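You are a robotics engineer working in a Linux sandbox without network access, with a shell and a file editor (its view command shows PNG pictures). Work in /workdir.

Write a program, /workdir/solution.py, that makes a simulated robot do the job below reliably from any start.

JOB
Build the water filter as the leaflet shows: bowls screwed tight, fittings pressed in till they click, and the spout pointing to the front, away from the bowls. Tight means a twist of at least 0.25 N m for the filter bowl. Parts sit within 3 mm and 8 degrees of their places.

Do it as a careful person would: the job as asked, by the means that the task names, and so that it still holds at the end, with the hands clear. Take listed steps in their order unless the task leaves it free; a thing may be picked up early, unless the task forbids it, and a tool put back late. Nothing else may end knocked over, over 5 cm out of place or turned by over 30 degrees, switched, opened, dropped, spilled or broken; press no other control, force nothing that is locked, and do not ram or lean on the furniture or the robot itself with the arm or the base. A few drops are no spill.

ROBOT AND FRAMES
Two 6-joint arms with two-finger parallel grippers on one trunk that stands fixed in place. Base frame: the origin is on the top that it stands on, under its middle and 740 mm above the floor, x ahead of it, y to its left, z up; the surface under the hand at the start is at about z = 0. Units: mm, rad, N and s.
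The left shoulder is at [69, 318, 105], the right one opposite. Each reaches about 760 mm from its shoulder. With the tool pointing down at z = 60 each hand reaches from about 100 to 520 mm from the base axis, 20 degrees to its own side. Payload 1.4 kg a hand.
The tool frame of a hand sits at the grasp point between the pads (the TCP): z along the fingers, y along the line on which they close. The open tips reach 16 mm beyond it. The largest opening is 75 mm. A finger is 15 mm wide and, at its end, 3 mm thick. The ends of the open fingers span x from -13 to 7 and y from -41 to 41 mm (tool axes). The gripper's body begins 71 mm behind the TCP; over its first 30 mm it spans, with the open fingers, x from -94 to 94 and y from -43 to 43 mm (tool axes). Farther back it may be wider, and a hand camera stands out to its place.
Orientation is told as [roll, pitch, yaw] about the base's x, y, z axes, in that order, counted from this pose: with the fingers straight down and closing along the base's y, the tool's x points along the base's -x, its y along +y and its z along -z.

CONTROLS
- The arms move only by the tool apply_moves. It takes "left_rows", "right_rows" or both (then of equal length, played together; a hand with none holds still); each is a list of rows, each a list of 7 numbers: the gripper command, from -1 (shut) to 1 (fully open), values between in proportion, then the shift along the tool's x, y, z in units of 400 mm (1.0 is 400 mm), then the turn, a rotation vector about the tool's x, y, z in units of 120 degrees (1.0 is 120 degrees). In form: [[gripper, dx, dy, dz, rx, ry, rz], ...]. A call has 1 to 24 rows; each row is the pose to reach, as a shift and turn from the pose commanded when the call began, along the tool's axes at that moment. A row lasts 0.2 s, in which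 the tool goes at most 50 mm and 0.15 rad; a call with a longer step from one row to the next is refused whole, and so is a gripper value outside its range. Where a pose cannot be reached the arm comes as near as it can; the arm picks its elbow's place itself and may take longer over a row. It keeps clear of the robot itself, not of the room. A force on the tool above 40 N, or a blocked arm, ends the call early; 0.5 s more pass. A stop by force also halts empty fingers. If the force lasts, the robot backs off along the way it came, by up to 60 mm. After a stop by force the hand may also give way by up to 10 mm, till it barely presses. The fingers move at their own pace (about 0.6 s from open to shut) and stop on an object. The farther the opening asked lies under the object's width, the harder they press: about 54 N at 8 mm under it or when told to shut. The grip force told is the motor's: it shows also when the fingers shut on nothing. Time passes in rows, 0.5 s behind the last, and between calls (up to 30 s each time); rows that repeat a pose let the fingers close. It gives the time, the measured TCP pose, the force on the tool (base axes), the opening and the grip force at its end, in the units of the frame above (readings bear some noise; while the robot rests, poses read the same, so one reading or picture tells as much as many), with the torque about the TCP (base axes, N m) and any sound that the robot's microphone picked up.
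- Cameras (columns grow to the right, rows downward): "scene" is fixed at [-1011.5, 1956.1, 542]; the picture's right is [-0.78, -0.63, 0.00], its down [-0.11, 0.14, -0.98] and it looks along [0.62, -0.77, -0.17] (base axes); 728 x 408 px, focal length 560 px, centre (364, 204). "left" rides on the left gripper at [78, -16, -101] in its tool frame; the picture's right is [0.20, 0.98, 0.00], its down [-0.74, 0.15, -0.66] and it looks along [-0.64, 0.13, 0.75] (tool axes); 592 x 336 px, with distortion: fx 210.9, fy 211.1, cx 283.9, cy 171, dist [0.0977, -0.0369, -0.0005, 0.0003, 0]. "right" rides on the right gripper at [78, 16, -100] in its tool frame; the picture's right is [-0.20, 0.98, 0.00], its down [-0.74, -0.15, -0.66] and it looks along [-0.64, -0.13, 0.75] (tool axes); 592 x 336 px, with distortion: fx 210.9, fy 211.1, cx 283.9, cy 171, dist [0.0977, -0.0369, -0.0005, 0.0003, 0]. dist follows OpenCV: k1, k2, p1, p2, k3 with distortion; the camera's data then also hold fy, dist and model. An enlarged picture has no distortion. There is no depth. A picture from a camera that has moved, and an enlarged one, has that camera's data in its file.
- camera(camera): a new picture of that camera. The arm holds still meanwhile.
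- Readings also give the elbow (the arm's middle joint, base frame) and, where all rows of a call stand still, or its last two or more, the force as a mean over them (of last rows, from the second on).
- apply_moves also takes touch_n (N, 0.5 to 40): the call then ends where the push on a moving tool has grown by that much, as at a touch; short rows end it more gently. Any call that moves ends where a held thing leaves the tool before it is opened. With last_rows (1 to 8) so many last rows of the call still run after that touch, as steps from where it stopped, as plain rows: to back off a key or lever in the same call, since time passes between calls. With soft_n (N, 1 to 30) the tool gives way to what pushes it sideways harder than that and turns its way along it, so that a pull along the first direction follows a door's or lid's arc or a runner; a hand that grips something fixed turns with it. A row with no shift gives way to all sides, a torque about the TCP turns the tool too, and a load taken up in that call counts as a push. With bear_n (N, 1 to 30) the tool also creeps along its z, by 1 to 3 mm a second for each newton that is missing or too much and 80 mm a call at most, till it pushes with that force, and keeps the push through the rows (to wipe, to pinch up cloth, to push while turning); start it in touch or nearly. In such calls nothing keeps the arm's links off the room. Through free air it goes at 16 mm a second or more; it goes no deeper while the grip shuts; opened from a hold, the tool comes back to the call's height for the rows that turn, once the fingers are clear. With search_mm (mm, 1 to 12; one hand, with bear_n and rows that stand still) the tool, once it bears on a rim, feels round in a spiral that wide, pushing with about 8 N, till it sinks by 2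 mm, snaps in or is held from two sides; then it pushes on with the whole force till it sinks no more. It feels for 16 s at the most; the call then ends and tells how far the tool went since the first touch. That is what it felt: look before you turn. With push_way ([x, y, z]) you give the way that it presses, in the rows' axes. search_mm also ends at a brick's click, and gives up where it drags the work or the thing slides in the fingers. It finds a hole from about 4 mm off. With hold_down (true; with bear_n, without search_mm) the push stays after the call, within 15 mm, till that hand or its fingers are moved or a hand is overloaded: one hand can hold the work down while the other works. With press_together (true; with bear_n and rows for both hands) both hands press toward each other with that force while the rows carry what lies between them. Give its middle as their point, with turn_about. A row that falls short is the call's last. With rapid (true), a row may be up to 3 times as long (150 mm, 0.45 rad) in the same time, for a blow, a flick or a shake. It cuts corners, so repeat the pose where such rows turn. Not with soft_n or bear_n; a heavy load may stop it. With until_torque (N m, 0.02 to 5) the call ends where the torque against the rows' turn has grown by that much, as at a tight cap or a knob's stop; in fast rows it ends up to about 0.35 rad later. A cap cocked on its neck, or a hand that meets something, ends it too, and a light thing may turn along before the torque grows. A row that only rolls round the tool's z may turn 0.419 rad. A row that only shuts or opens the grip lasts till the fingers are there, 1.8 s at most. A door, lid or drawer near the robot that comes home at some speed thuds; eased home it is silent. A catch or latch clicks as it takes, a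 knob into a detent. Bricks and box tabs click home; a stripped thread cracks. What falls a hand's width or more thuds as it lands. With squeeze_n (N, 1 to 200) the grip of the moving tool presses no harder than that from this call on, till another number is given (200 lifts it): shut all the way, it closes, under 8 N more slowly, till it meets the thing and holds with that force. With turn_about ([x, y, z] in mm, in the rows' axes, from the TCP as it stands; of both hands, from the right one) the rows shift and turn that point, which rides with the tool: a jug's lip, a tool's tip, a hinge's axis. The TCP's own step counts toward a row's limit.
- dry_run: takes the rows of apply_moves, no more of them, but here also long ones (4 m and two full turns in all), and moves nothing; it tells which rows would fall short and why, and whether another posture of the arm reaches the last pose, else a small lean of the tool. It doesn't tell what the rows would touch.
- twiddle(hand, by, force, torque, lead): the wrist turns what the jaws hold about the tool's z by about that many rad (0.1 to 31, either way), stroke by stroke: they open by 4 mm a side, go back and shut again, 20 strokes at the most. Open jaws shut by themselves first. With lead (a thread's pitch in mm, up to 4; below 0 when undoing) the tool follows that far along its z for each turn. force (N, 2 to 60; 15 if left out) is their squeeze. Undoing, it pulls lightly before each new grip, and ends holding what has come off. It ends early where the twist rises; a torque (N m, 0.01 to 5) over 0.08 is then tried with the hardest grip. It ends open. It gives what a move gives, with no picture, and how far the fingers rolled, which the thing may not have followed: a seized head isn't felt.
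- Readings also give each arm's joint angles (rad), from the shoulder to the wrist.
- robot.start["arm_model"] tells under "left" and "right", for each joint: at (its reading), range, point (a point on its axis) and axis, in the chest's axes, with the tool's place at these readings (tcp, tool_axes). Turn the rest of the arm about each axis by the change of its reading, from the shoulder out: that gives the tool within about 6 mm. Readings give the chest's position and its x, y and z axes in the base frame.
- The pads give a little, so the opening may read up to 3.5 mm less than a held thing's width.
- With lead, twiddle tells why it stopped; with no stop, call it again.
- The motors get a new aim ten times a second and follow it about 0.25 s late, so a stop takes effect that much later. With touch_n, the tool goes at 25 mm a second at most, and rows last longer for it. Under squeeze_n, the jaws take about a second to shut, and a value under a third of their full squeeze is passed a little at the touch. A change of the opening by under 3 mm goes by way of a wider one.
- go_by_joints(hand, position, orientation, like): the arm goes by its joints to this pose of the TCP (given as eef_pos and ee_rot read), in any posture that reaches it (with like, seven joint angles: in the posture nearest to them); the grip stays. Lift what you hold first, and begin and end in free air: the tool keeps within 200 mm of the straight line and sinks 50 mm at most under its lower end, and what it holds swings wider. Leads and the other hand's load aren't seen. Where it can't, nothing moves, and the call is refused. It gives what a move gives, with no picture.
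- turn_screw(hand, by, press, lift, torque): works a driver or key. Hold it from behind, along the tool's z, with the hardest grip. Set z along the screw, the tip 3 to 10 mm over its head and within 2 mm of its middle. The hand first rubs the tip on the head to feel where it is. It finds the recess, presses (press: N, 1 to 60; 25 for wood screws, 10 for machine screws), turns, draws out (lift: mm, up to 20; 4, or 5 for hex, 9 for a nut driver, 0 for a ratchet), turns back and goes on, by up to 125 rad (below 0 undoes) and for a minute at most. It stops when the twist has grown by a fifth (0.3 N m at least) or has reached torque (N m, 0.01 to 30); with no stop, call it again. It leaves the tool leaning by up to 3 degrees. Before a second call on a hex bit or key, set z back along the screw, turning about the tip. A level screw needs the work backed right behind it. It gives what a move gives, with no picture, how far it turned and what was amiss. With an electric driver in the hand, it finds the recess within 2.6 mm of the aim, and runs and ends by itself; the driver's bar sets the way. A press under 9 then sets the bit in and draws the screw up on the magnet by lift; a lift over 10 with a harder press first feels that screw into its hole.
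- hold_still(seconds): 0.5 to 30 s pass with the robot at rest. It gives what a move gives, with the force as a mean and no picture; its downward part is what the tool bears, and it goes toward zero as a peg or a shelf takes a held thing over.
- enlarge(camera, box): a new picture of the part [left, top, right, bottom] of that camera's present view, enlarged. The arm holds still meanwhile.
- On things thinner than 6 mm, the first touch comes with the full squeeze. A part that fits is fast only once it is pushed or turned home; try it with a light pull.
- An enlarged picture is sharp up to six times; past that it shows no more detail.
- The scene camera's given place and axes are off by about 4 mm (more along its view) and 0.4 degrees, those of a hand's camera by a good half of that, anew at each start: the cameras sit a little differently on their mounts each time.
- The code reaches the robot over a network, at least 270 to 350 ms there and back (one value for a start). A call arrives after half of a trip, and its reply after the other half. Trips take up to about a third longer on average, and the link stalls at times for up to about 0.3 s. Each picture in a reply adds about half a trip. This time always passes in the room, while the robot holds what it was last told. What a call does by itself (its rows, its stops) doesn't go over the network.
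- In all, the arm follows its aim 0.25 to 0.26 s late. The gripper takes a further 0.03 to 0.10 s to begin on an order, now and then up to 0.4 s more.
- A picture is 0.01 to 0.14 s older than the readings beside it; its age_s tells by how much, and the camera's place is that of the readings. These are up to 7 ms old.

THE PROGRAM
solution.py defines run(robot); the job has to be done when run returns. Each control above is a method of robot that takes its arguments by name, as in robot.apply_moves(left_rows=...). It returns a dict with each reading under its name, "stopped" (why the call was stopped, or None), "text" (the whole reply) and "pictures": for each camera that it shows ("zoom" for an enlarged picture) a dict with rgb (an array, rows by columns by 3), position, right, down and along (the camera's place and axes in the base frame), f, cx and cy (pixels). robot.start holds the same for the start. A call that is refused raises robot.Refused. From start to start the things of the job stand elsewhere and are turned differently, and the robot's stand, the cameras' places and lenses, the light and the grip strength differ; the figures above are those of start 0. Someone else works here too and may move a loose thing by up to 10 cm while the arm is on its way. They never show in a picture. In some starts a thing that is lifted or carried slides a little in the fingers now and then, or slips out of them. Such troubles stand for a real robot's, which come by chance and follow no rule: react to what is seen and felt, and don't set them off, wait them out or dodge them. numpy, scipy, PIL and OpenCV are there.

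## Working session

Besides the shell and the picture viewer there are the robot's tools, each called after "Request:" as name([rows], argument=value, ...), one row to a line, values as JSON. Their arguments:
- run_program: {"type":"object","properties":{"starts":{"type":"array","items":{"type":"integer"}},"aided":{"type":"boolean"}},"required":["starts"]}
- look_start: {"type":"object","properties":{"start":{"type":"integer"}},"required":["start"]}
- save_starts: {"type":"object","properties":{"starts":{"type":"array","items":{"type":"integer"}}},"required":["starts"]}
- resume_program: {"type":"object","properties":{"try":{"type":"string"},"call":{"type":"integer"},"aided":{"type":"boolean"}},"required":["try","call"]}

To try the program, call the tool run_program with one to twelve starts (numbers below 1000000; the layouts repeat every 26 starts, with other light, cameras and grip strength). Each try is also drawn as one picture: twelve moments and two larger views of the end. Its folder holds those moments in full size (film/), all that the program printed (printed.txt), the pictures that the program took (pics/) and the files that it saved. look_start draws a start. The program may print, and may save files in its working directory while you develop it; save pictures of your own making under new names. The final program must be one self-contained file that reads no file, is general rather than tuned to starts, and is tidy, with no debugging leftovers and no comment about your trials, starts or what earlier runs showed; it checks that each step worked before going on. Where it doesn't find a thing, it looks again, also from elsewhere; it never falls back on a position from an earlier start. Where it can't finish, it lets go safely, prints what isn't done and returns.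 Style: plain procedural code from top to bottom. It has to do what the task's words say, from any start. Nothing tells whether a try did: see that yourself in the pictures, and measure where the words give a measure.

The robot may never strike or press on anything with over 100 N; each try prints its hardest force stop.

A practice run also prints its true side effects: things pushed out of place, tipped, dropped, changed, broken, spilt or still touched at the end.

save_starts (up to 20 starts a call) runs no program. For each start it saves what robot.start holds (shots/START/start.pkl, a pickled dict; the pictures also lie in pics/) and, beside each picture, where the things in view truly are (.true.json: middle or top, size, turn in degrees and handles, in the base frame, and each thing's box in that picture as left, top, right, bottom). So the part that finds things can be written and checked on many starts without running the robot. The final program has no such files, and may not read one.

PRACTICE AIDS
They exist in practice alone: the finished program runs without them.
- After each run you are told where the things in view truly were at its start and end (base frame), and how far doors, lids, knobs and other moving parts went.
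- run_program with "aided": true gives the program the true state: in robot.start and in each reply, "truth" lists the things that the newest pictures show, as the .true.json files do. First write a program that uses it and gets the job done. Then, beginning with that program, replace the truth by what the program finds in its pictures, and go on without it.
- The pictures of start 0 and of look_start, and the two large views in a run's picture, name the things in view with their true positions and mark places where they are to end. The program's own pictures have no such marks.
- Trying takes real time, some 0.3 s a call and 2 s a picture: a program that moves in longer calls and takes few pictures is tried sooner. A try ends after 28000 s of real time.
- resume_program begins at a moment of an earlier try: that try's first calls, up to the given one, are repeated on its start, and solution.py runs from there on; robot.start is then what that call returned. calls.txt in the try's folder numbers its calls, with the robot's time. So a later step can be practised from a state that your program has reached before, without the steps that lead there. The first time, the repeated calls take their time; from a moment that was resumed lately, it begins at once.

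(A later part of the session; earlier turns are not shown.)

```bash
cd /workdir && ls && wc -l src/*.py && cat src/a_head.py src/b_shapes.py src/c_arm.py
```

```text
D.py
build.sh
cal1.py
cal2.py
cal3.py
cal4.py
dev
exp1.py
exp2.py
exp3.py
exp4.py
exp5.py
kin0.py
lib0.py
montage.py
pics
rect.py
rep.py
runs
shots
solution.py
src
start0
survey.py
t.py
t2.py
t3.py
t4.py
t5.py
t6.py
t7.py
tmp
tr.sh
trace.txt
vis0.py
   80 src/a_head.py
   68 src/b_shapes.py
   96 src/c_arm.py
  131 src/d_clear.py
  184 src/e_move.py
  194 src/f_see.py
  193 src/g_survey.py
  272 src/h_find.py
  166 src/i_plan.py
  132 src/j_work.py
   17 src/z_run.py
 1533 total
"""Builds the water filter as its leaflet shows.

Order: nipple and knobs, seal rings, cartridges, bowls, spout. The arms first calibrate themselves on
the filter base, whose shape is known. All places are then measured with the hand cameras, by fitting
the outlines of the parts to the pictures. Units: mm, rad, N. Poses are 4 x 4 matrices.
"""
import itertools

import cv2
import numpy as np
from scipy import ndimage
from scipy.sparse.csgraph import dijkstra
from scipy.spatial import KDTree
from scipy.spatial.transform import Rotation

DEG = np.pi / 180
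SIDE = {"left": 1, "right": -1}
ARMS = {}
WORLD = {}
RANDOM = np.random.default_rng(0)


class Trouble(Exception):
    """A step didn't work."""


# ---------------------------------------------------------------- poses

def pose(turn=np.eye(3), place=(0, 0, 0)):
    turn, place = np.asarray(turn, float), np.asarray(place, float)
    out = np.zeros(np.broadcast_shapes(turn.shape[:-2], place.shape[:-1]) + (4, 4))
    out[..., :3, :3], out[..., :3, 3], out[..., 3, 3] = turn, place, 1
    return out


def shift(x, y, z):
    return pose(place=np.stack(np.broadcast_arrays(x, y, z), -1))


def about(axis, angle):
    """Turn about the x, y or z axis (0, 1, 2)."""
    i, j = (axis + 1) % 3, (axis + 2) % 3
    out = np.zeros(np.shape(angle) + (4, 4)) + np.eye(4)
    out[..., i, i] = out[..., j, j] = np.cos(angle)
    out[..., j, i], out[..., i, j] = np.sin(angle), -np.sin(angle)
    return out


def inv(frame):
    return np.linalg.inv(frame)


def place(frame, points):
    return np.asarray(points) @ np.swapaxes(frame[..., :3, :3], -1, -2) + (
        frame[..., None, :3, 3] if frame.ndim > 2 else frame[:3, 3])


def from_six(six):
    return pose(cv2.Rodrigues(np.array(six[3:], float))[0], six[:3])


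def to_six(frame):
    return np.r_[frame[:3, 3], Rotation.from_matrix(frame[:3, :3]).as_rotvec()]


def unit(vector):
    return vector / np.linalg.norm(vector, axis=-1, keepdims=True)


def frame_along(start, end):
    """A frame at start whose z points to end."""
    z = unit(np.subtract(end, start, dtype=float))
    x = unit(np.cross(np.eye(3)[np.abs(z).argmin()], z))
    return pose(np.stack([x, np.cross(z, x), z], 1), start)


def angle_between(a, b):
    return np.arccos(np.clip(unit(a) @ unit(b), -1, 1))


# ---------------------------------------------------------------- shapes
# A shape is a list of (lathe, pose). A lathe is a turned body about z: its outer and inner profile as
# (radius, height), and the circles that show as edges in a picture.

def lathe(outer, inner=(), circles=None):
    return {"outer": np.array(outer, float), "inner": np.array(inner, float),
            "circles": list(outer) + list(inner) if circles is None else circles}


def tube(points, radius):
    return [(lathe([(radius, 0), (radius, np.linalg.norm(np.subtract(b, a)))], circles=[]), frame_along(a, b))
            for a, b in zip(points, points[1:])]


def moved(frame, shape):
    return [(body, frame @ at) for body, at in shape]


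STEM = [(3.6, 0), (5, 1.5), (5, 12)]
BEND = np.arange(0, 91, 30) * DEG
HOOK = ([(0, 0, 44.5)] + [(0, -22 + 22 * np.cos(a), 103 + 22 * np.sin(a)) for a in BEND]
        + [(0, -38.4 - 12.8 * np.sin(a), 112.2 + 12.8 * np.cos(a)) for a in BEND] + [(0, -51.2, 98)])
SHAPES = {
    "knob": [(lathe(STEM + [(12, 12.01), (12.85, 12.85), (13.1, 31), (11, 33)],
                    circles=[(3.6, 0), (12.85, 12.85), (13.1, 31), (11, 33)]), pose())],
    "nipple": [(lathe(STEM + [(10.4, 12.01), (10.4, 21.25), (8.07, 21.26), (8.07, 42.1), (6.45, 46)],
                      circles=[(3.6, 0), (10.4, 12), (10.4, 21.25), (8.2, 36.65), (8.2, 38.8), (6.45, 46), (4, 46)]),
                pose())],
    "ring": [(lathe([(27.55, 0), (27.55, 4.5)], [(23.75, 0), (23.75, 4.5)]), pose())],
    "cartridge": [(lathe([(17.9, 0), (17.9, 85)], [(9.7, 0), (7.6, 2), (7.6, 83), (9.7, 85)],
                         [(18, 0), (18, 6.7), (18, 78.3), (18, 85), (7.6, 2), (7.6, 83)]), pose())],
    "bowl": [(lathe([(27.3, 0), (27.3, 11.8)], [(23.6, 0), (23.6, 11.8)]), pose()),
             (lathe([(27, 101.1), (27, 104), (24, 107)]), pose())],
    "spout": [(lathe(STEM + [(13.6, 12.01), (13.6, 36.5), (6, 44.5)], circles=[(13.6, 12), (13.6, 36.5), (6, 44.5)]), pose()),
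              (lathe([(6, 0), (6, 0.1)], circles=[(6, 0)]), shift(*HOOK[-1]))] + tube(HOOK, 6),
}
# Cylinders that enclose each kind of part: (start, end, radius).
HULLS = {
    "knob": [((0, 0, 0), (0, 0, 12), 5), ((0, 0, 12), (0, 0, 33), 13)],
    "nipple": [((0, 0, 0), (0, 0, 12), 5), ((0, 0, 12), (0, 0, 21), 10.5), ((0, 0, 21), (0, 0, 46), 8.3)],
    "ring": [((0, 0, 0), (0, 0, 4.5), 27.5)],
    "cartridge": [((0, 0, 0), (0, 0, 85), 18)],
    "bowl": [((0, 0, 0), (0, 0, 107), 27.5)],
    "spout": [((0, 0, 0), (0, 0, 12), 5), ((0, 0, 12), (0, 0, 41), 13.6)]
    + [(HOOK[a], HOOK[b], 6) for a, b in ((0, 2), (2, 4), (4, 6), (6, 9))],
}

# The filter base: x runs from IN to OUT, the ports are on the side of -y, z = 0 is the table.
DECK, PORT_TOP, HEAD_TOP, PEG_TOP = 34.2, 47.7, 52.2, 72.0
PORTS = [(x, -40) for x in (-132, -44, 44, 132)]
HEADS = [(x, 22) for x in (-88, 0, 88)]
PORT = lathe([(10.8, DECK), (10.8, PORT_TOP)], [(5.15, DECK), (5.15, PORT_TOP - 0.6), (6.2, PORT_TOP)],
             [(10.8, DECK), (10.8, PORT_TOP), (5.15, PORT_TOP - 0.6)])
HEAD = lathe([(23, DECK), (23, 49.4), (20.6, HEAD_TOP), (7, HEAD_TOP + 0.01), (7, 69), (5, PEG_TOP)],
             circles=[(23, DECK), (23, 49.4), (20.6, HEAD_TOP), (7, HEAD_TOP), (5, PEG_TOP)])
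BASE = [(PORT, shift(x, y, 0)) for x, y in PORTS] + [(HEAD, shift(x, y, 0)) for x, y in HEADS]

# The parts in the leaflet's order: name, kind, colour, seat on the base.
STEPS = [("hose nipple", "nipple", "orange", shift(*PORTS[0], PORT_TOP - 12)),
         ("blue knob", "knob", "blue", shift(*PORTS[1], PORT_TOP - 12)),
         ("red knob", "knob", "red", shift(*PORTS[2], PORT_TOP - 12))]
STEPS += [(f"seal ring {i + 1}", "ring", "red", shift(*HEADS[i], DECK)) for i in range(3)]
STEPS += [(f"{name} cartridge", "cartridge", colour, shift(*head, HEAD_TOP)) for name, colour, head in
          zip(("sediment", "carbon", "ceramic"), ("white", "black", "orange"), HEADS)]
STEPS += [(f"bowl {i + 1}", "bowl", "blue", shift(*HEADS[i], DECK + 4.5)) for i in range(3)]
STEPS += [("spout", "spout", "chrome", shift(*PORTS[3], PORT_TOP - 12))]


# ---------------------------------------------------------------- the arms' geometry
# Joint angles: base, shoulder, elbow, wrist pitch, wrist swing, roll; signed alike for both arms.

LOW = np.array([-2.4, -1.535, 0.40, -1.535, -1.535, -2.059])
HIGH = np.array([2.4, 2.059, 3.0, 1.535, 1.535, 2.059])
MIDDLE = np.array([0, 0.5, 1.3, 1.0, 0, 0])
HOME = np.array([0, 0.44, 1.29, 1.42, 0, 0])
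STIFFNESS = np.array([80, 80, 80, 10, 10, 10]) * 1000.0
FRICTION = np.array([0.42, 0.25, 0.92, 0.8, 0.62, 0.68]) * DEG
LEAST_MOVE = np.array([0.4, 0.6, 0.6, 0.9, 0.9, 0.9]) * DEG
BASE_PLAY = 0.18 * DEG
DOWN = about(1, np.pi)
FULL_OPENING = 75.0


def links(hand, q):
    """The frame of each joint and, last, of the tool."""
    q = np.moveaxis(np.asarray(q), -1, 0)
    base = shift(60, 300 * SIDE[hand], 105) @ about(2, q[0])
    shoulder = base @ shift(20, 0, 0) @ about(1, q[1])
    elbow = shoulder @ shift(0, 0, 264) @ about(1, q[2] - np.pi / 2)
    pitch = elbow @ shift(245, 0, 60) @ about(1, q[3] - np.pi / 2)
    swing = pitch @ shift(0, 0, -74) @ about(0, q[4])
    roll = swing @ about(2, q[5])
    return base, shoulder, elbow, pitch, swing, roll, roll @ DOWN @ shift(44, 0, 166.3)


def solve_joints(hand, tool):
    """Joint angles for a tool pose; NaN where the arm is too short."""
    wrist = tool @ shift(-44, 0, -166.3)
    x, y, z = np.moveaxis(wrist[..., :3, 3] - [60, 300 * SIDE[hand], 105], -1, 0)
    heading = np.arctan2(y, x)
    m = about(2, -heading) @ tool @ DOWN
    pitch = np.arctan2(m[..., 0, 2], m[..., 2, 2])
    out, up = np.hypot(x, y) - 20 + 74 * np.sin(pitch), z + 74 * np.cos(pitch)
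    forearm = np.hypot(245, 60)
    cosine = (out ** 2 + up ** 2 - 264 ** 2 - forearm ** 2) / (2 * 264 * forearm)
    bend = np.arccos(np.where(np.abs(cosine) <= 1, cosine, np.nan))
    shoulder = np.arctan2(out, up) - np.arctan2(forearm * np.sin(bend), 264 + forearm * cosine)
    elbow = bend + np.arctan2(60, 245)
    return np.stack([heading, shoulder, elbow, pitch + np.pi - shoulder - elbow,
                     -np.arcsin(np.clip(m[..., 1, 2], -1, 1)), np.arctan2(m[..., 1, 0], m[..., 1, 1])], -1)


def jacobian(hand, q, point):
    """How a point that rides with the tool moves, and how the tool turns, for each joint."""
    frames = links(hand, q)
    axes = np.array([frame[:3, axis] for frame, axis in zip(frames, (2, 1, 1, 1, 0, 2))])
    return np.vstack([np.cross(axes, [point - frame[:3, 3] for frame in frames[:6]]).T, axes.T])


# The readings are not the truth. Each arm's error is: joint offsets, joint gains, a shift and turn of
# its foot, a shift and turn of its camera. Plans are made in true terms, orders in the readings' terms.
ERROR_SPREAD = np.r_[[2.5 * DEG] * 6, [0.01] * 6, [15] * 3, [0.2 * DEG] * 3, [2.5] * 3, [0.25 * DEG] * 3]


def true_joints(error, read):
    return read + error[:6] + error[6:12] * (read - MIDDLE)


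def read_joints(hand, q):
    error = ARMS[hand]["error"]
    return (q - error[:6] + error[6:12] * MIDDLE) / (1 + error[6:12])


def foot(hand):
    return from_six(ARMS[hand]["error"][12:18])


def camera_mount(hand):
    return from_six(ARMS[hand]["error"][18:]) @ ARMS[hand]["mount"]


def tool_at(hand, q):
    return foot(hand) @ links(hand, q)[-1]


def joints_for(hand, tool):
    return solve_joints(hand, inv(foot(hand)) @ tool)


def joints_now(hand):
    arm = ARMS[hand]
    return true_joints(arm["error"], arm["read"] + arm["play"])


def tool_now(hand):
    return tool_at(hand, joints_now(hand))


def joint_room(hand, q):
    """Distance to the nearest joint limit; negative where the pose is out of reach."""
    read = read_joints(hand, q)
    return np.nan_to_num(np.minimum(read - LOW, HIGH - read).min(-1), nan=-1.0)
```

```bash
cd /workdir && cat src/d_clear.py src/e_move.py src/f_see.py
```

```text
# ---------------------------------------------------------------- clearance
# The arm is a set of balls. An obstacle is (pose of its middle, half sizes, round or not, slack); slack
# is credited to things that the fingers are meant to come close to.

def finger_balls():
    balls = []
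    for z, back, thickness in ((14.5, -3, 3), (8, -10, 4.5), (0, -18, 6), (-10, -27, 7.5), (-22, -38, 11),
                               (-35, -50, 15), (-48, -76, 19), (-61, -94, 22)):
        r = thickness / 2
        count = int(np.clip((7 - back) / (1.5 * thickness), 2, 5))
        balls += [(x, r, z, r) for x in np.linspace(back + r, 7 - r, count)]
    return np.array(balls)


FINGER = finger_balls()
PALM = np.array([(x, y, -72, 15) for x in (-82, -57, -32, -7) for y in (-26, 0, 26)]
                + [(-44, 0, z, 30) for z in (-105, -135, -165)] + [(-85, 0, -95, 15)])


def hand_balls(hand, opening):
    side = -SIDE[hand]
    finger = FINGER + [0, opening / 2, 0, 0]
    camera = [(x, side * x / 5, -118 + x / 10, 7) for x in (0, 20, 40, 60)] + [(84, side * 17, -108, 17)]
    return np.vstack([finger, finger * [1, -1, 1, 1], PALM, camera])


def part_balls(kind, frame):
    """Balls that stand for a part: along the axis of thin pieces, round the rims of thick ones."""
    balls = []
    for start, end, radius in HULLS[kind]:
        length = np.linalg.norm(np.subtract(end, start))
        r = min(radius, length / 2, 8)
        turns = np.arange(0, 360, 45) * DEG if radius > 1.5 * r else [0]
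        wide = radius - r if radius > 1.5 * r else 0
        points = [(wide * np.cos(a), wide * np.sin(a), z) for a in turns
                  for z in np.linspace(r, length - r, int(length / (3 * r + wide)) + 1 + (length > 2 * r))]
        balls += [(*p, r if wide else radius) for p in place(frame @ frame_along(start, end), points)]
    return np.array(balls)


def rod(start, end, radius, slack=0):
    half = np.linalg.norm(np.subtract(end, start)) / 2
    return frame_along(start, end) @ shift(0, 0, half), (radius, radius, half), True, slack


def block(frame, half, slack=0):
    return frame, half, False, slack


def part_rods(kind, frame, slack=0):
    return [rod(place(frame, a), place(frame, b), radius, slack) for a, b, radius in HULLS[kind]]


def distances(points, obstacle):
    frame, half, is_round, slack = obstacle
    local = np.abs((points - frame[:3, 3]) @ frame[:3, :3])
    if is_round:
        a, b = np.hypot(local[..., 0], local[..., 1]) - half[0], local[..., 2] - half[2]
        return np.hypot(np.maximum(a, 0), np.maximum(b, 0)) + np.minimum(np.maximum(a, b), 0) + slack
    over = local - half
    return np.linalg.norm(np.maximum(over, 0), axis=-1) + np.minimum(over.max(-1), 0) + slack


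def feet_obstacles():
    """The mast and both arms' feet."""
    out = [rod((0, 0, 0), (0, 0, 48), 52), rod((0, 0, 0), (0, 0, 100), 42), rod((0, 0, 90), (-165, 0, 570), 22)]
    for y in (-300, 300):
        out += [block(shift(60, y, 0), (38, 102, 8)), rod((60, y, 0), (60, y, 80), 42)]
    return out


def other_hand(hand):
    return "left" if hand == "right" else "right"


def robot_obstacles(hand):
    """The robot's own parts that an arm can hit."""
    other = other_hand(hand)
    frames = [foot(other) @ frame for frame in links(other, joints_now(other))]
    shoulder, elbow, pitch, swing, tool = (frames[i] for i in (1, 2, 3, 4, 6))
    return feet_obstacles() + [rod(place(shoulder, (0, 0, -40)), place(shoulder, (0, 0, 305)), 45),
                               rod(place(elbow, (-30, 0, 50)), place(pitch, (0, 0, 0)), 45),
                               rod(place(pitch, (0, 0, 40)), place(swing, (0, 0, -40)), 85),
                               block(tool @ shift(0, 0, -75), (105, 65, 95))]


def base_obstacles(slack=0):
    base = WORLD["base"]
    if base is None:
        return []
    out = [block(base, (155, 60, DECK), slack)]
    for spots, top, radius in ((PORTS, PORT_TOP, 11), (HEADS, HEAD_TOP, 23), (HEADS, PEG_TOP, 7)):
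        out += [rod(place(base, (x, y, 0)), place(base, (x, y, top)), radius, slack / 2) for x, y in spots]
    for part in WORLD["fitted"]:
        out += part_rods(part["kind"], base @ part["seat"], slack / 2 if part["kind"] == "ring" else 0)
    return out


def thing_obstacles(skip=None, slack=0):
    """All that stands on the table. With slack, the hand may come close to low and flat things."""
    out = [block(shift(300, 0, -500), (3000, 3000, 500), slack)] + base_obstacles(slack)
    out += [block(frame, half, slack if half[2] < 20 else 0) for frame, half, _, _ in WORLD["fixtures"]]
    return out + [piece for part in WORLD["loose"] if part is not skip for piece in part_rods(part["kind"], part["pose"])]


def clearance(hand, q, opening, obstacles, load=None, limit=40.0):
    """For each posture, the least distance of the arm and its load to the obstacles and to itself."""
    q = np.atleast_2d(q)
    _, shoulder, elbow, pitch, swing, _, tool = (foot(hand) @ frame for frame in links(hand, q))
    balls = hand_balls(hand, opening)
    balls = balls if load is None else np.vstack([balls, load])
    near = place(tool, balls[:, :3])
    local = place(inv(shoulder), near)
    own = np.linalg.norm(local - np.clip(local, [0, 0, 0], [0, 0, 264]), axis=-1) - 42 - balls[:, 3]
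    least = np.minimum(own.min(1), limit)
    points = np.concatenate([near, place(swing, [(55, 0, 0)]), place(pitch, [(0, 0, 0), (45, 0, -35)]),
                             place(elbow, [(x, 0, 55) for x in (0, 60, 120, 180)]),
                             place(shoulder, [(0, 0, z) for z in (140, 200, 264)])], 1)
    radii = np.r_[balls[:, 3], 36, 42, 30, [38] * 4, 38, 42, 45]
    low, high = (points - radii[:, None]).min((0, 1)), (points + radii[:, None]).max((0, 1))
    for obstacle in obstacles:
        frame, half = obstacle[:2]
        reach = np.abs(frame[:3, :3]) @ half + limit
        close = (np.abs(points - frame[:3, 3]) < reach + radii[:, None]).all(-1) if (
            (frame[:3, 3] + reach > low) & (frame[:3, 3] - reach < high)).all() else None
        if close is not None and close.any():
            rows, columns = np.nonzero(close)
            np.minimum.at(least, rows, distances(points[close], obstacle) - radii[columns])
    return least


# ---------------------------------------------------------------- moving

def take_readings(reply):
    for hand, arm in ARMS.items():
        turn = Rotation.from_euler("xyz", reply[f"{hand}_ee_rot"]).as_matrix()
        read = solve_joints(hand, pose(turn @ DOWN[:3, :3], reply[f"{hand}_eef_pos"]))
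        if np.isnan(read).any():
            angles, side = np.delete(reply[f"{hand}_joint angles"], 2), SIDE[hand]
            read = (angles - [0, 0, 0, 0, np.pi / 2, 0]) * [-side, 1, 1, 1, side, side]
        arm["play"][0] = np.clip(arm["play"][0] - (read - arm.get("read", read))[0], -BASE_PLAY, BASE_PLAY)
        arm.update(read=read, width=reply[f"{hand}_width"], force=np.array(reply[f"{hand}_force"]),
                   moment=np.array(reply[f"{hand}_moment"]))
    WORLD["heard"] += " ".join(line for line in reply["text"].splitlines() if line.startswith("heard"))


def steps_needed(poses, step, turn):
    change = inv(poses[:-1]) @ poses[1:]
    turns = np.arccos(np.clip((np.trace(change[:, :3, :3], axis1=1, axis2=2) - 1) / 2, -1, 1))
    return np.maximum(np.linalg.norm(change[:, :3, 3], axis=1) / step, turns / turn)


def send(hand, orders, rest=2, **options):
    """Plays a list of motor aims, then stands still for some rows. Raises Trouble if the call is stopped."""
    arm = ARMS[hand]
    aims = [arm["order"]]
    for order in np.clip(orders, LOW - [0, 0, 0.1, 0, 0, 0], HIGH):
        between = np.linspace(aims[-1], order, 9)
        count = int(8 * steps_needed(links(hand, between)[-1], 46, 0.14).max()) + 1
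        aims += list(np.linspace(aims[-1], order, count + 1)[1:])
    aims = aims[1:] + [aims[-1]] * rest
    for first in range(0, len(aims), 24):
        batch = np.array(aims[first:first + 24])
        changes = inv(links(hand, arm["order"])[-1]) @ links(hand, batch)[-1]
        rows = [[arm["grip"], *(to_six(change) / np.repeat([400, 120 * DEG], 3)).tolist()] for change in changes]
        reply = WORLD["robot"].apply_moves(**{f"{hand}_rows": rows}, **options)
        take_readings(reply)
        arm["order"] = batch[-1]
        if reply["stopped"]:
            arm["order"], arm["lost"] = arm["read"].copy(), True
            raise Trouble(f"the {hand} arm was stopped: {reply['stopped']}")


def renew_order(hand):
    """Rows count from the last order, which a stop leaves unknown: gives one in absolute terms."""
    arm = ARMS[hand]
    tool = links(hand, arm["order"])[-1]
    turn = Rotation.from_matrix((tool @ DOWN)[:3, :3]).as_euler("xyz")
    arm["lost"] = False
    try:
        take_readings(WORLD["robot"].go_by_joints(hand=hand, position=tool[:3, 3].tolist(), orientation=turn.tolist()))
    except WORLD["robot"].Refused:
        arm["lost"] = True


def friction(hand, q):
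    """How far each joint trails its motor's aim. At the shoulder that grows with the arm's reach."""
    shoulder, _, wrist = links(hand, q)[1:4]
    return FRICTION + [0, 0.0031 * DEG * np.linalg.norm((wrist - shoulder)[:2, 3]), 0, 0, 0, 0]


def follow(hand, path, push=0, rest=2, learn=0.8, **options):
    """Moves through true joint angles. Each motor is led by its friction, by its last seen sag, and by
    the deflection that a wanted push (joint torques) needs."""
    arm = ARMS[hand]
    first = last = joints_now(hand)
    orders = []
    for q in path:
        going = np.abs(q - last) > 0.04 * DEG
        arm["way"] = np.where(going, np.sign(q - last), 0.5 * arm["way"])
        lead = arm["way"] * friction(hand, q)
        play = np.r_[BASE_PLAY * arm["way"][0] if going[0] else -arm["play"][0], np.zeros(5)]
        orders.append(read_joints(hand, q) + play + lead + arm["sag"] + push / STIFFNESS)
        last = np.where(going, q, last)
    send(hand, orders, rest, **options)
    if learn:
        sag = np.clip(arm["order"] - arm["read"] - lead, -1.5 * DEG, 1.5 * DEG)
        arm["sag"] = arm["sag"] + going * learn * (sag - arm["sag"])


def miss(hand, goal, tip):
    """How far a point of the tool's frame is from where the goal pose would put it."""
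    return place(goal, tip) - place(tool_now(hand), tip)


def settle(hand, goal, back, within, tip=(0, 0, 8), tries=6):
    """Works the tool onto a pose in free air. The joints stick in small moves, so it comes from the same
    way back each time, till it is within the tolerances along the room's axes."""
    arm, q = ARMS[hand], reachable(hand, goal)
    away = reachable(hand, pose(place=back) @ goal) - q
    away = np.where(away < 0, -1, 1) * np.maximum(np.abs(away), LEAST_MOVE)
    for turn in range(tries):
        if np.linalg.norm(miss(hand, goal, tip) / within) < 1 + 0.15 * turn:
            return
        follow(hand, q + np.outer([1, 1.1, 0.6, 0.25, 0], away), learn=0.6 if turn else 0.9)
        arm["play"][0] = -BASE_PLAY * arm["way"][0]


def reachable(hand, tools):
    q = joints_for(hand, tools)
    if np.min(joint_room(hand, q)) < -0.02:
        raise Trouble(f"a pose is out of the {hand} arm's reach")
    return q


def straight(start, end, step=12.0):
    six = to_six(inv(start) @ end)
    count = int(max(np.linalg.norm(six[:3]) / step, np.linalg.norm(six[3:]) / (step / 200))) + 1
    return np.array([start @ from_six(six * k / count) for k in range(1, count + 1)])


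def glide(hand, goal, step=12.0, **options):
    follow(hand, reachable(hand, straight(tool_now(hand), goal, step)), **options)


def set_opening(hand, opening, **options):
    arm = ARMS[hand]
    arm["grip"] = float(np.clip(2 * opening / FULL_OPENING - 1, -1, 1))
    send(hand, [arm["order"]], rest=3, **options)


def load_balls(hand):
    held = ARMS[hand]["held"]
    return None if held is None else part_balls(held["kind"], held["in_hand"])


def travel(hand, goal, opening=None):
    """Goes to true joint angles by a way that keeps clear of everything known."""
    arm = ARMS[hand]
    start, load = joints_now(hand), load_balls(hand)
    wide = max(arm["width"], opening or 0)
    obstacles = thing_obstacles() + robot_obstacles(hand)
    ends = np.array([start, goal])
    at_ends = clearance(hand, ends, wide, obstacles, load)
    end_points = tool_at(hand, ends)[:, :3, 3]
    lifts = shift(0, 0, np.array([20, 45, 80, 130]))[:, None] @ tool_at(hand, ends)
    raised = ends[RANDOM.integers(2, size=90)] + RANDOM.normal(size=(90, 6)) * [0.15, 0.3, 0.25, 0.3, 0.2, 0.3]
    raised += RANDOM.random((90, 1)) * [0, -0.6, -0.1, -0.3, 0, 0]
    upright = np.array([(q[0], -0.2, 1.3, 1.0, 0, q[5]) for q in ends])
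    nodes = np.vstack([ends, joints_for(hand, lifts).reshape(-1, 6), upright, raised])
    nodes = nodes[np.r_[True, True, joint_room(hand, nodes[2:]) > 0.02]]

    def is_clear(q, margin):
        away = np.linalg.norm(tool_at(hand, q)[:, None, :3, 3] - end_points, axis=-1)
        needed = np.minimum(margin, (np.minimum(at_ends, margin) - 3 + 0.12 * away).min(1))
        return clearance(hand, q, wide, obstacles, load) >= needed

    for margin in (28, 15, 7):
        free = nodes[np.r_[True, True, is_clear(nodes[2:], margin)]]
        cost = np.linalg.norm((free[:, None] - free) * [450, 400, 350, 240, 170, 100], axis=-1) + 25
        checked = set()
        for _ in range(150):
            length, before = dijkstra(cost, indices=1, return_predecessors=True)
            if not np.isfinite(length[0]):
                break
            route = [0]
            while route[-1] != 1:
                route.append(before[route[-1]])
            legs = list(zip(route, route[1:]))
            for a, b in (leg for leg in legs if leg not in checked):
                if not is_clear(np.linspace(free[a], free[b], int(cost[a, b] / 12) + 2), margin).all():
                    cost[a, b] = cost[b, a] = np.inf
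                    break
                checked.add((a, b))
            else:
                if opening is not None:
                    arm["grip"] = 2 * opening / FULL_OPENING - 1
                for a, b in legs:
                    fine = np.linspace(free[a], free[b], 21)
                    count = int(20 * steps_needed(links(hand, fine)[-1], 40, 0.13).max()) + 1
                    eased = np.r_[np.arange(1, count) / count, 1 - 0.4 / count, 1]
                    follow(hand, free[a] + eased[:, None] * (free[b] - free[a]), rest=3 if b == 1 else 0, learn=0.8 * (b == 1))
                if arm["lost"]:
                    renew_order(hand)
                return
    raise Trouble(f"no clear way for the {hand} arm")


def park(hand):
    """Raises an arm out of the other's way."""
    goal = np.array([0.9 * SIDE[hand], -0.2, 1.3, 1.0, 0, 0])
    if np.abs(joints_now(hand) - goal).max() > 0.15:
        travel(hand, goal)


# ---------------------------------------------------------------- pictures

def camera_pose(picture):
    u, _, v = np.linalg.svd(np.stack([picture["right"], picture["down"], picture["along"]], 1))
    return pose(u @ v, picture["position"])


def lens(picture, squared):
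    k = picture.get("dist", (0, 0))
    squared = np.minimum(squared, 3.2)
    return 1 + k[0] * squared + k[1] * squared ** 2


def to_pixels(view, points):
    """Points in the camera's frame to columns and rows."""
    flat = points[..., :2] / np.maximum(points[..., 2:], 1e-3)
    flat = flat * lens(view, (flat ** 2).sum(-1, keepdims=True))
    return flat * [view["f"], view.get("fy", view["f"])] + [view["cx"] - 0.5, view["cy"] - 0.5]


def to_rays(view, pixels):
    bent = (pixels - [view["cx"] - 0.5, view["cy"] - 0.5]) / [view["f"], view.get("fy", view["f"])]
    flat = bent
    for _ in range(10):
        flat = bent / lens(view, (flat ** 2).sum(-1, keepdims=True))
    return unit(np.concatenate([flat, np.ones_like(flat[..., :1])], -1))


def pick(image, pixels, outside=0):
    """The image's values at any array of pixel places."""
    flat = np.clip(pixels.reshape(-1, 2), -9, 9999).astype(np.float32)
    padded = np.pad(flat, ((0, 512 - len(flat) % 512), (0, 0))).reshape(-1, 512, 2)
    values = cv2.remap(image, padded, None, cv2.INTER_LINEAR, borderValue=(outside,) * 4)
    return values.reshape(-1, *image.shape[2:])[:len(flat)].reshape(pixels.shape[:-1] + image.shape[2:])


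def view_camera(view):
    """The true pose of the camera that took a picture, by the present calibration."""
    hand = view["hand"]
    return tool_at(hand, true_joints(ARMS[hand]["error"], view["read"])) @ camera_mount(hand)


def open_pixels(view, hand, opening, shape):
    """1 where the hand's own fingers and palm don't hide the room."""
    mask = np.ones(shape, np.float32)
    outline = np.array([(7, 3, 16), (-3, 3, 16), (7, 8, -10), (-27, 8, -10), (7, 23, -60), (-52, 16, -38)])
    finger = np.vstack([outline, outline * [1, 0, 1]]) + [0, opening / 2, 0]
    palm = np.array(list(itertools.product((-95, 7), (-62, 62), (-58, -72))))
    for points in (finger, finger * [1, -1, 1], palm):
        pixels = to_pixels(view, place(inv(camera_mount(hand)), points))
        cv2.fillConvexPoly(mask, cv2.convexHull(np.clip(pixels, -9999, 9999).astype(np.int32)), 0)
    return cv2.erode(mask, np.ones((2 * int(view["f"] / 130) + 1,) * 2))


def take_view(hand, points=None):
    """A picture from a hand's camera; with points (base frame), one enlarged around them."""
    arm, robot = ARMS[hand], WORLD["robot"]
    if points is None:
        picture = robot.camera(camera=hand)["pictures"][hand]
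    else:
        pixels = to_pixels(arm["lens"], place(inv(tool_now(hand) @ camera_mount(hand)), points))
        size = np.array(arm["lens"]["rgb"].shape[1::-1])
        low, high = np.clip(pixels.min(0) - 14, 0, size), np.clip(pixels.max(0) + 14, 0, size)
        half = size * np.clip(((high - low) / size).max(), 0.25, 1) / 2
        middle = np.clip((low + high) / 2, half, size - half)
        box = [int(round(value)) for value in np.r_[middle - half, middle + half]]
        picture = robot.enlarge(camera=hand, box=box)["pictures"]["zoom"]
    read = solve_joints(hand, camera_pose(picture) @ inv(arm["mount"]))
    view = dict(picture, hand=hand, opening=arm["width"],
                read=(arm["read"] if np.isnan(read).any() else read) + arm["play"])
    return prepare(view)


def prepare(view):
    """Adds to a picture its unhidden part, the tones in which edges are sought, and its balanced colours."""
    rgb = cv2.GaussianBlur(view["rgb"].astype(np.float32), (0, 0), 0.7) + 2
    view["open"] = open_pixels(view, view["hand"], view["opening"], rgb.shape[:2])
    light = np.log(rgb + 23)
    grey = light.mean(2, keepdims=True)
    view["tone"] = 0.6 * grey + 1.2 * (light - grey)
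    pale = (view["open"] > 0) & (rgb.min(2) > 0.72 * rgb.max(2)) & (rgb[..., 1] < 1.1 * rgb[..., ::2].max(2))
    view["balanced"] = rgb / (np.median(rgb[pale], 0) if pale.sum() > 500 else 140)
    return view


# ---------------------------------------------------------------- fitting outlines

def is_inside(body, points):
    r, z, outer, inner = np.hypot(points[..., 0], points[..., 1]), points[..., 2], body["outer"], body["inner"]
    inside = (z > outer[0, 1] + 0.2) & (z < outer[-1, 1] - 0.2) & (r < np.interp(z, outer[:, 1], outer[:, 0]) - 0.2)
    return inside & (r > np.interp(z, inner[:, 1], inner[:, 0]) + 0.2) if len(inner) else inside


def lathe_edges(body, eye, step):
    """Points and directions of a lathe's circles, and of its sides as seen from the eye."""
    points, directions = [np.zeros((0, 3))], [np.zeros((0, 3))]
    for r, z in body["circles"]:
        a = np.linspace(0, 2 * np.pi, int(np.clip(2 * np.pi * r / step, 8, 100)), endpoint=False)
        points.append(np.stack([r * np.cos(a), r * np.sin(a), 0 * a + z], 1))
        directions.append(np.stack([-np.sin(a), np.cos(a), 0 * a], 1))
    for (r0, z0), (r1, z1) in zip(body["outer"], body["outer"][1:]):
        cosine = (r0 + (r1 - r0) / (z1 - z0) * (eye[2] - z0)) / np.hypot(eye[0], eye[1])
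        if z1 - z0 >= 4 and abs(cosine) < 1:
            count = int(np.clip((z1 - z0) / step, 2, 60))
            for a in np.arctan2(eye[1], eye[0]) + np.array([1, -1]) * np.arccos(cosine):
                start, end = (np.array([r * np.cos(a), r * np.sin(a), z]) for r, z in ((r0, z0), (r1, z1)))
                points.append(start + (np.arange(count)[:, None] + 0.5) / count * (end - start))
                directions.append(np.tile(unit(end - start), (count, 1)))
    return np.vstack(points), np.vstack(directions)


def outline(shape, eye, focal):
    """The edges of a shape that it doesn't hide itself, about four pixels apart, in the shape's frame."""
    points, directions = [], []
    for body, at in shape:
        local = place(inv(at), eye)
        p, d = lathe_edges(body, local, max(1.0, 4 * np.linalg.norm(local) / focal))
        points.append(place(at, p))
        directions.append(d @ at[:3, :3].T)
    points, directions = np.vstack(points), np.vstack(directions)
    rays = points[:, None] + unit(eye - points)[:, None] * np.r_[0.7, 1.5:15:1.5, 15:120:5][:, None]
    shown = np.ones(len(points), bool)
    for body, at in shape:
        shown &= ~is_inside(body, place(inv(at), rays)).any(1)
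    return points[shown], directions[shown]


def in_sight(points, eye, obstacles):
    rays = points[:, None] + (eye - points)[:, None] * np.linspace(0.02, 0.9, 28)[:, None]
    shown = np.ones(len(points), bool)
    for obstacle in obstacles:
        shown &= distances(rays, obstacle).min(1) > 0
    return shown


def find_edges(view, pixels, normals, spread):
    """Along each normal, the offset of the best edge near the pixel, and how distinct it is (0 to 1)."""
    reach = int(2.5 * spread) + 3
    steps = np.arange(-reach, reach + 0.1, 0.5)
    lines = pixels[:, None] + normals[:, None] * steps[:, None]
    along = (normals[:, ::-1] * [1, -1])[:, None]
    tones = pick(view["tone"], np.clip(np.array([lines - along, lines, lines + along]), 0,
                                       np.array(view["tone"].shape[1::-1]) - 1)).mean(0)
    slope = np.linalg.norm(tones[:, 2:] - tones[:, :-2], axis=2)
    inner, steps = slope[:, 1:-1], steps[2:-2]
    distinct = np.where((inner >= slope[:, :-2]) & (inner > slope[:, 2:]), inner ** 2 / (inner ** 2 + 0.04 ** 2), 0)
    best = (distinct * np.sqrt(inner) * np.exp(-0.5 * (steps / spread) ** 2)).argmax(1)
    a, b, c = (slope[np.arange(len(best)), best + k] for k in range(3))
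    between = np.clip(0.25 * (a - c) / np.minimum(a - 2 * b + c, -1e-6), -0.25, 0.25)
    return steps[best] + between, distinct[np.arange(len(best)), best]


def fit(views, shape, guess, doubt, search=3.0, hiders=()):
    """Moves a shape from its guessed pose till its edges lie on the pictures' edges. The doubt is the guess's
    spread along and about its own axes, search the distance in mm over which an edge is sought.
    Gives the pose, the share of edges found, their number, and the weight of the measurement."""
    cameras = [view_camera(view) for view in views]
    six, prior, samples = np.zeros(6), np.diag(1 / np.square(doubt)), []
    for turn, share in enumerate((1, 0.8, 0.6, 0.45, 0.3, 0.15, 0, 0)):
        frame = guess @ from_six(six)
        if turn % 4 == 0:
            samples = []
            for view, camera in zip(views, cameras):
                points, directions = outline(shape, place(inv(frame), camera[:3, 3]), view["f"])
                seen = pick(view["open"], to_pixels(view, place(inv(camera) @ frame, points))) > 0.99
                seen[seen] = in_sight(place(frame, points[seen]), camera[:3, 3], hiders)
                if seen.sum() >= 6:
                    samples.append((view, inv(camera), points[seen], directions[seen]))
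            if not samples:
                return {"pose": guess, "score": 0.0, "count": 0, "weight": np.zeros((6, 6))}
        rows = []
        for view, to_camera, points, directions in samples:
            local = place(to_camera @ frame, points)
            pixels = to_pixels(view, local)
            normals = unit(to_pixels(view, place(to_camera @ frame, points + 0.1 * directions)) - pixels + 1e-9)
            normals = normals[:, ::-1] * [1, -1]
            scale = view["f"] / np.linalg.norm(local, axis=1).mean()
            least = max(1.0, 0.35 * scale)
            spread = least + share * max(search * scale - least, 0)
            offsets, distinct = find_edges(view, pixels, normals, spread)
            pulls = np.stack([((to_pixels(view, place(to_camera @ frame, points + 0.01 * e)) - pixels) * normals).sum(1)
                              for e in np.eye(3)], 1) / 0.01
            rows.append(np.c_[np.c_[pulls, np.cross(points, pulls), offsets] / spread, distinct])
        slopes, offsets, distinct = (np.vstack(rows)[:, k] for k in (slice(6), 6, 7))
        change = np.zeros(6)
        for _ in range(4):
            weights = distinct / (1 + 4 * (offsets - slopes @ change) ** 2)
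            weight = slopes.T @ (slopes * weights[:, None])
            change = np.linalg.solve(weight + prior, slopes.T @ (weights * offsets) - prior @ six)
        six = to_six(from_six(six) @ from_six(change))
    found = distinct * (np.abs(offsets - slopes @ change) < 0.8)
    return {"pose": guess @ from_six(six), "score": found.mean(), "count": len(found), "weight": weight}
```

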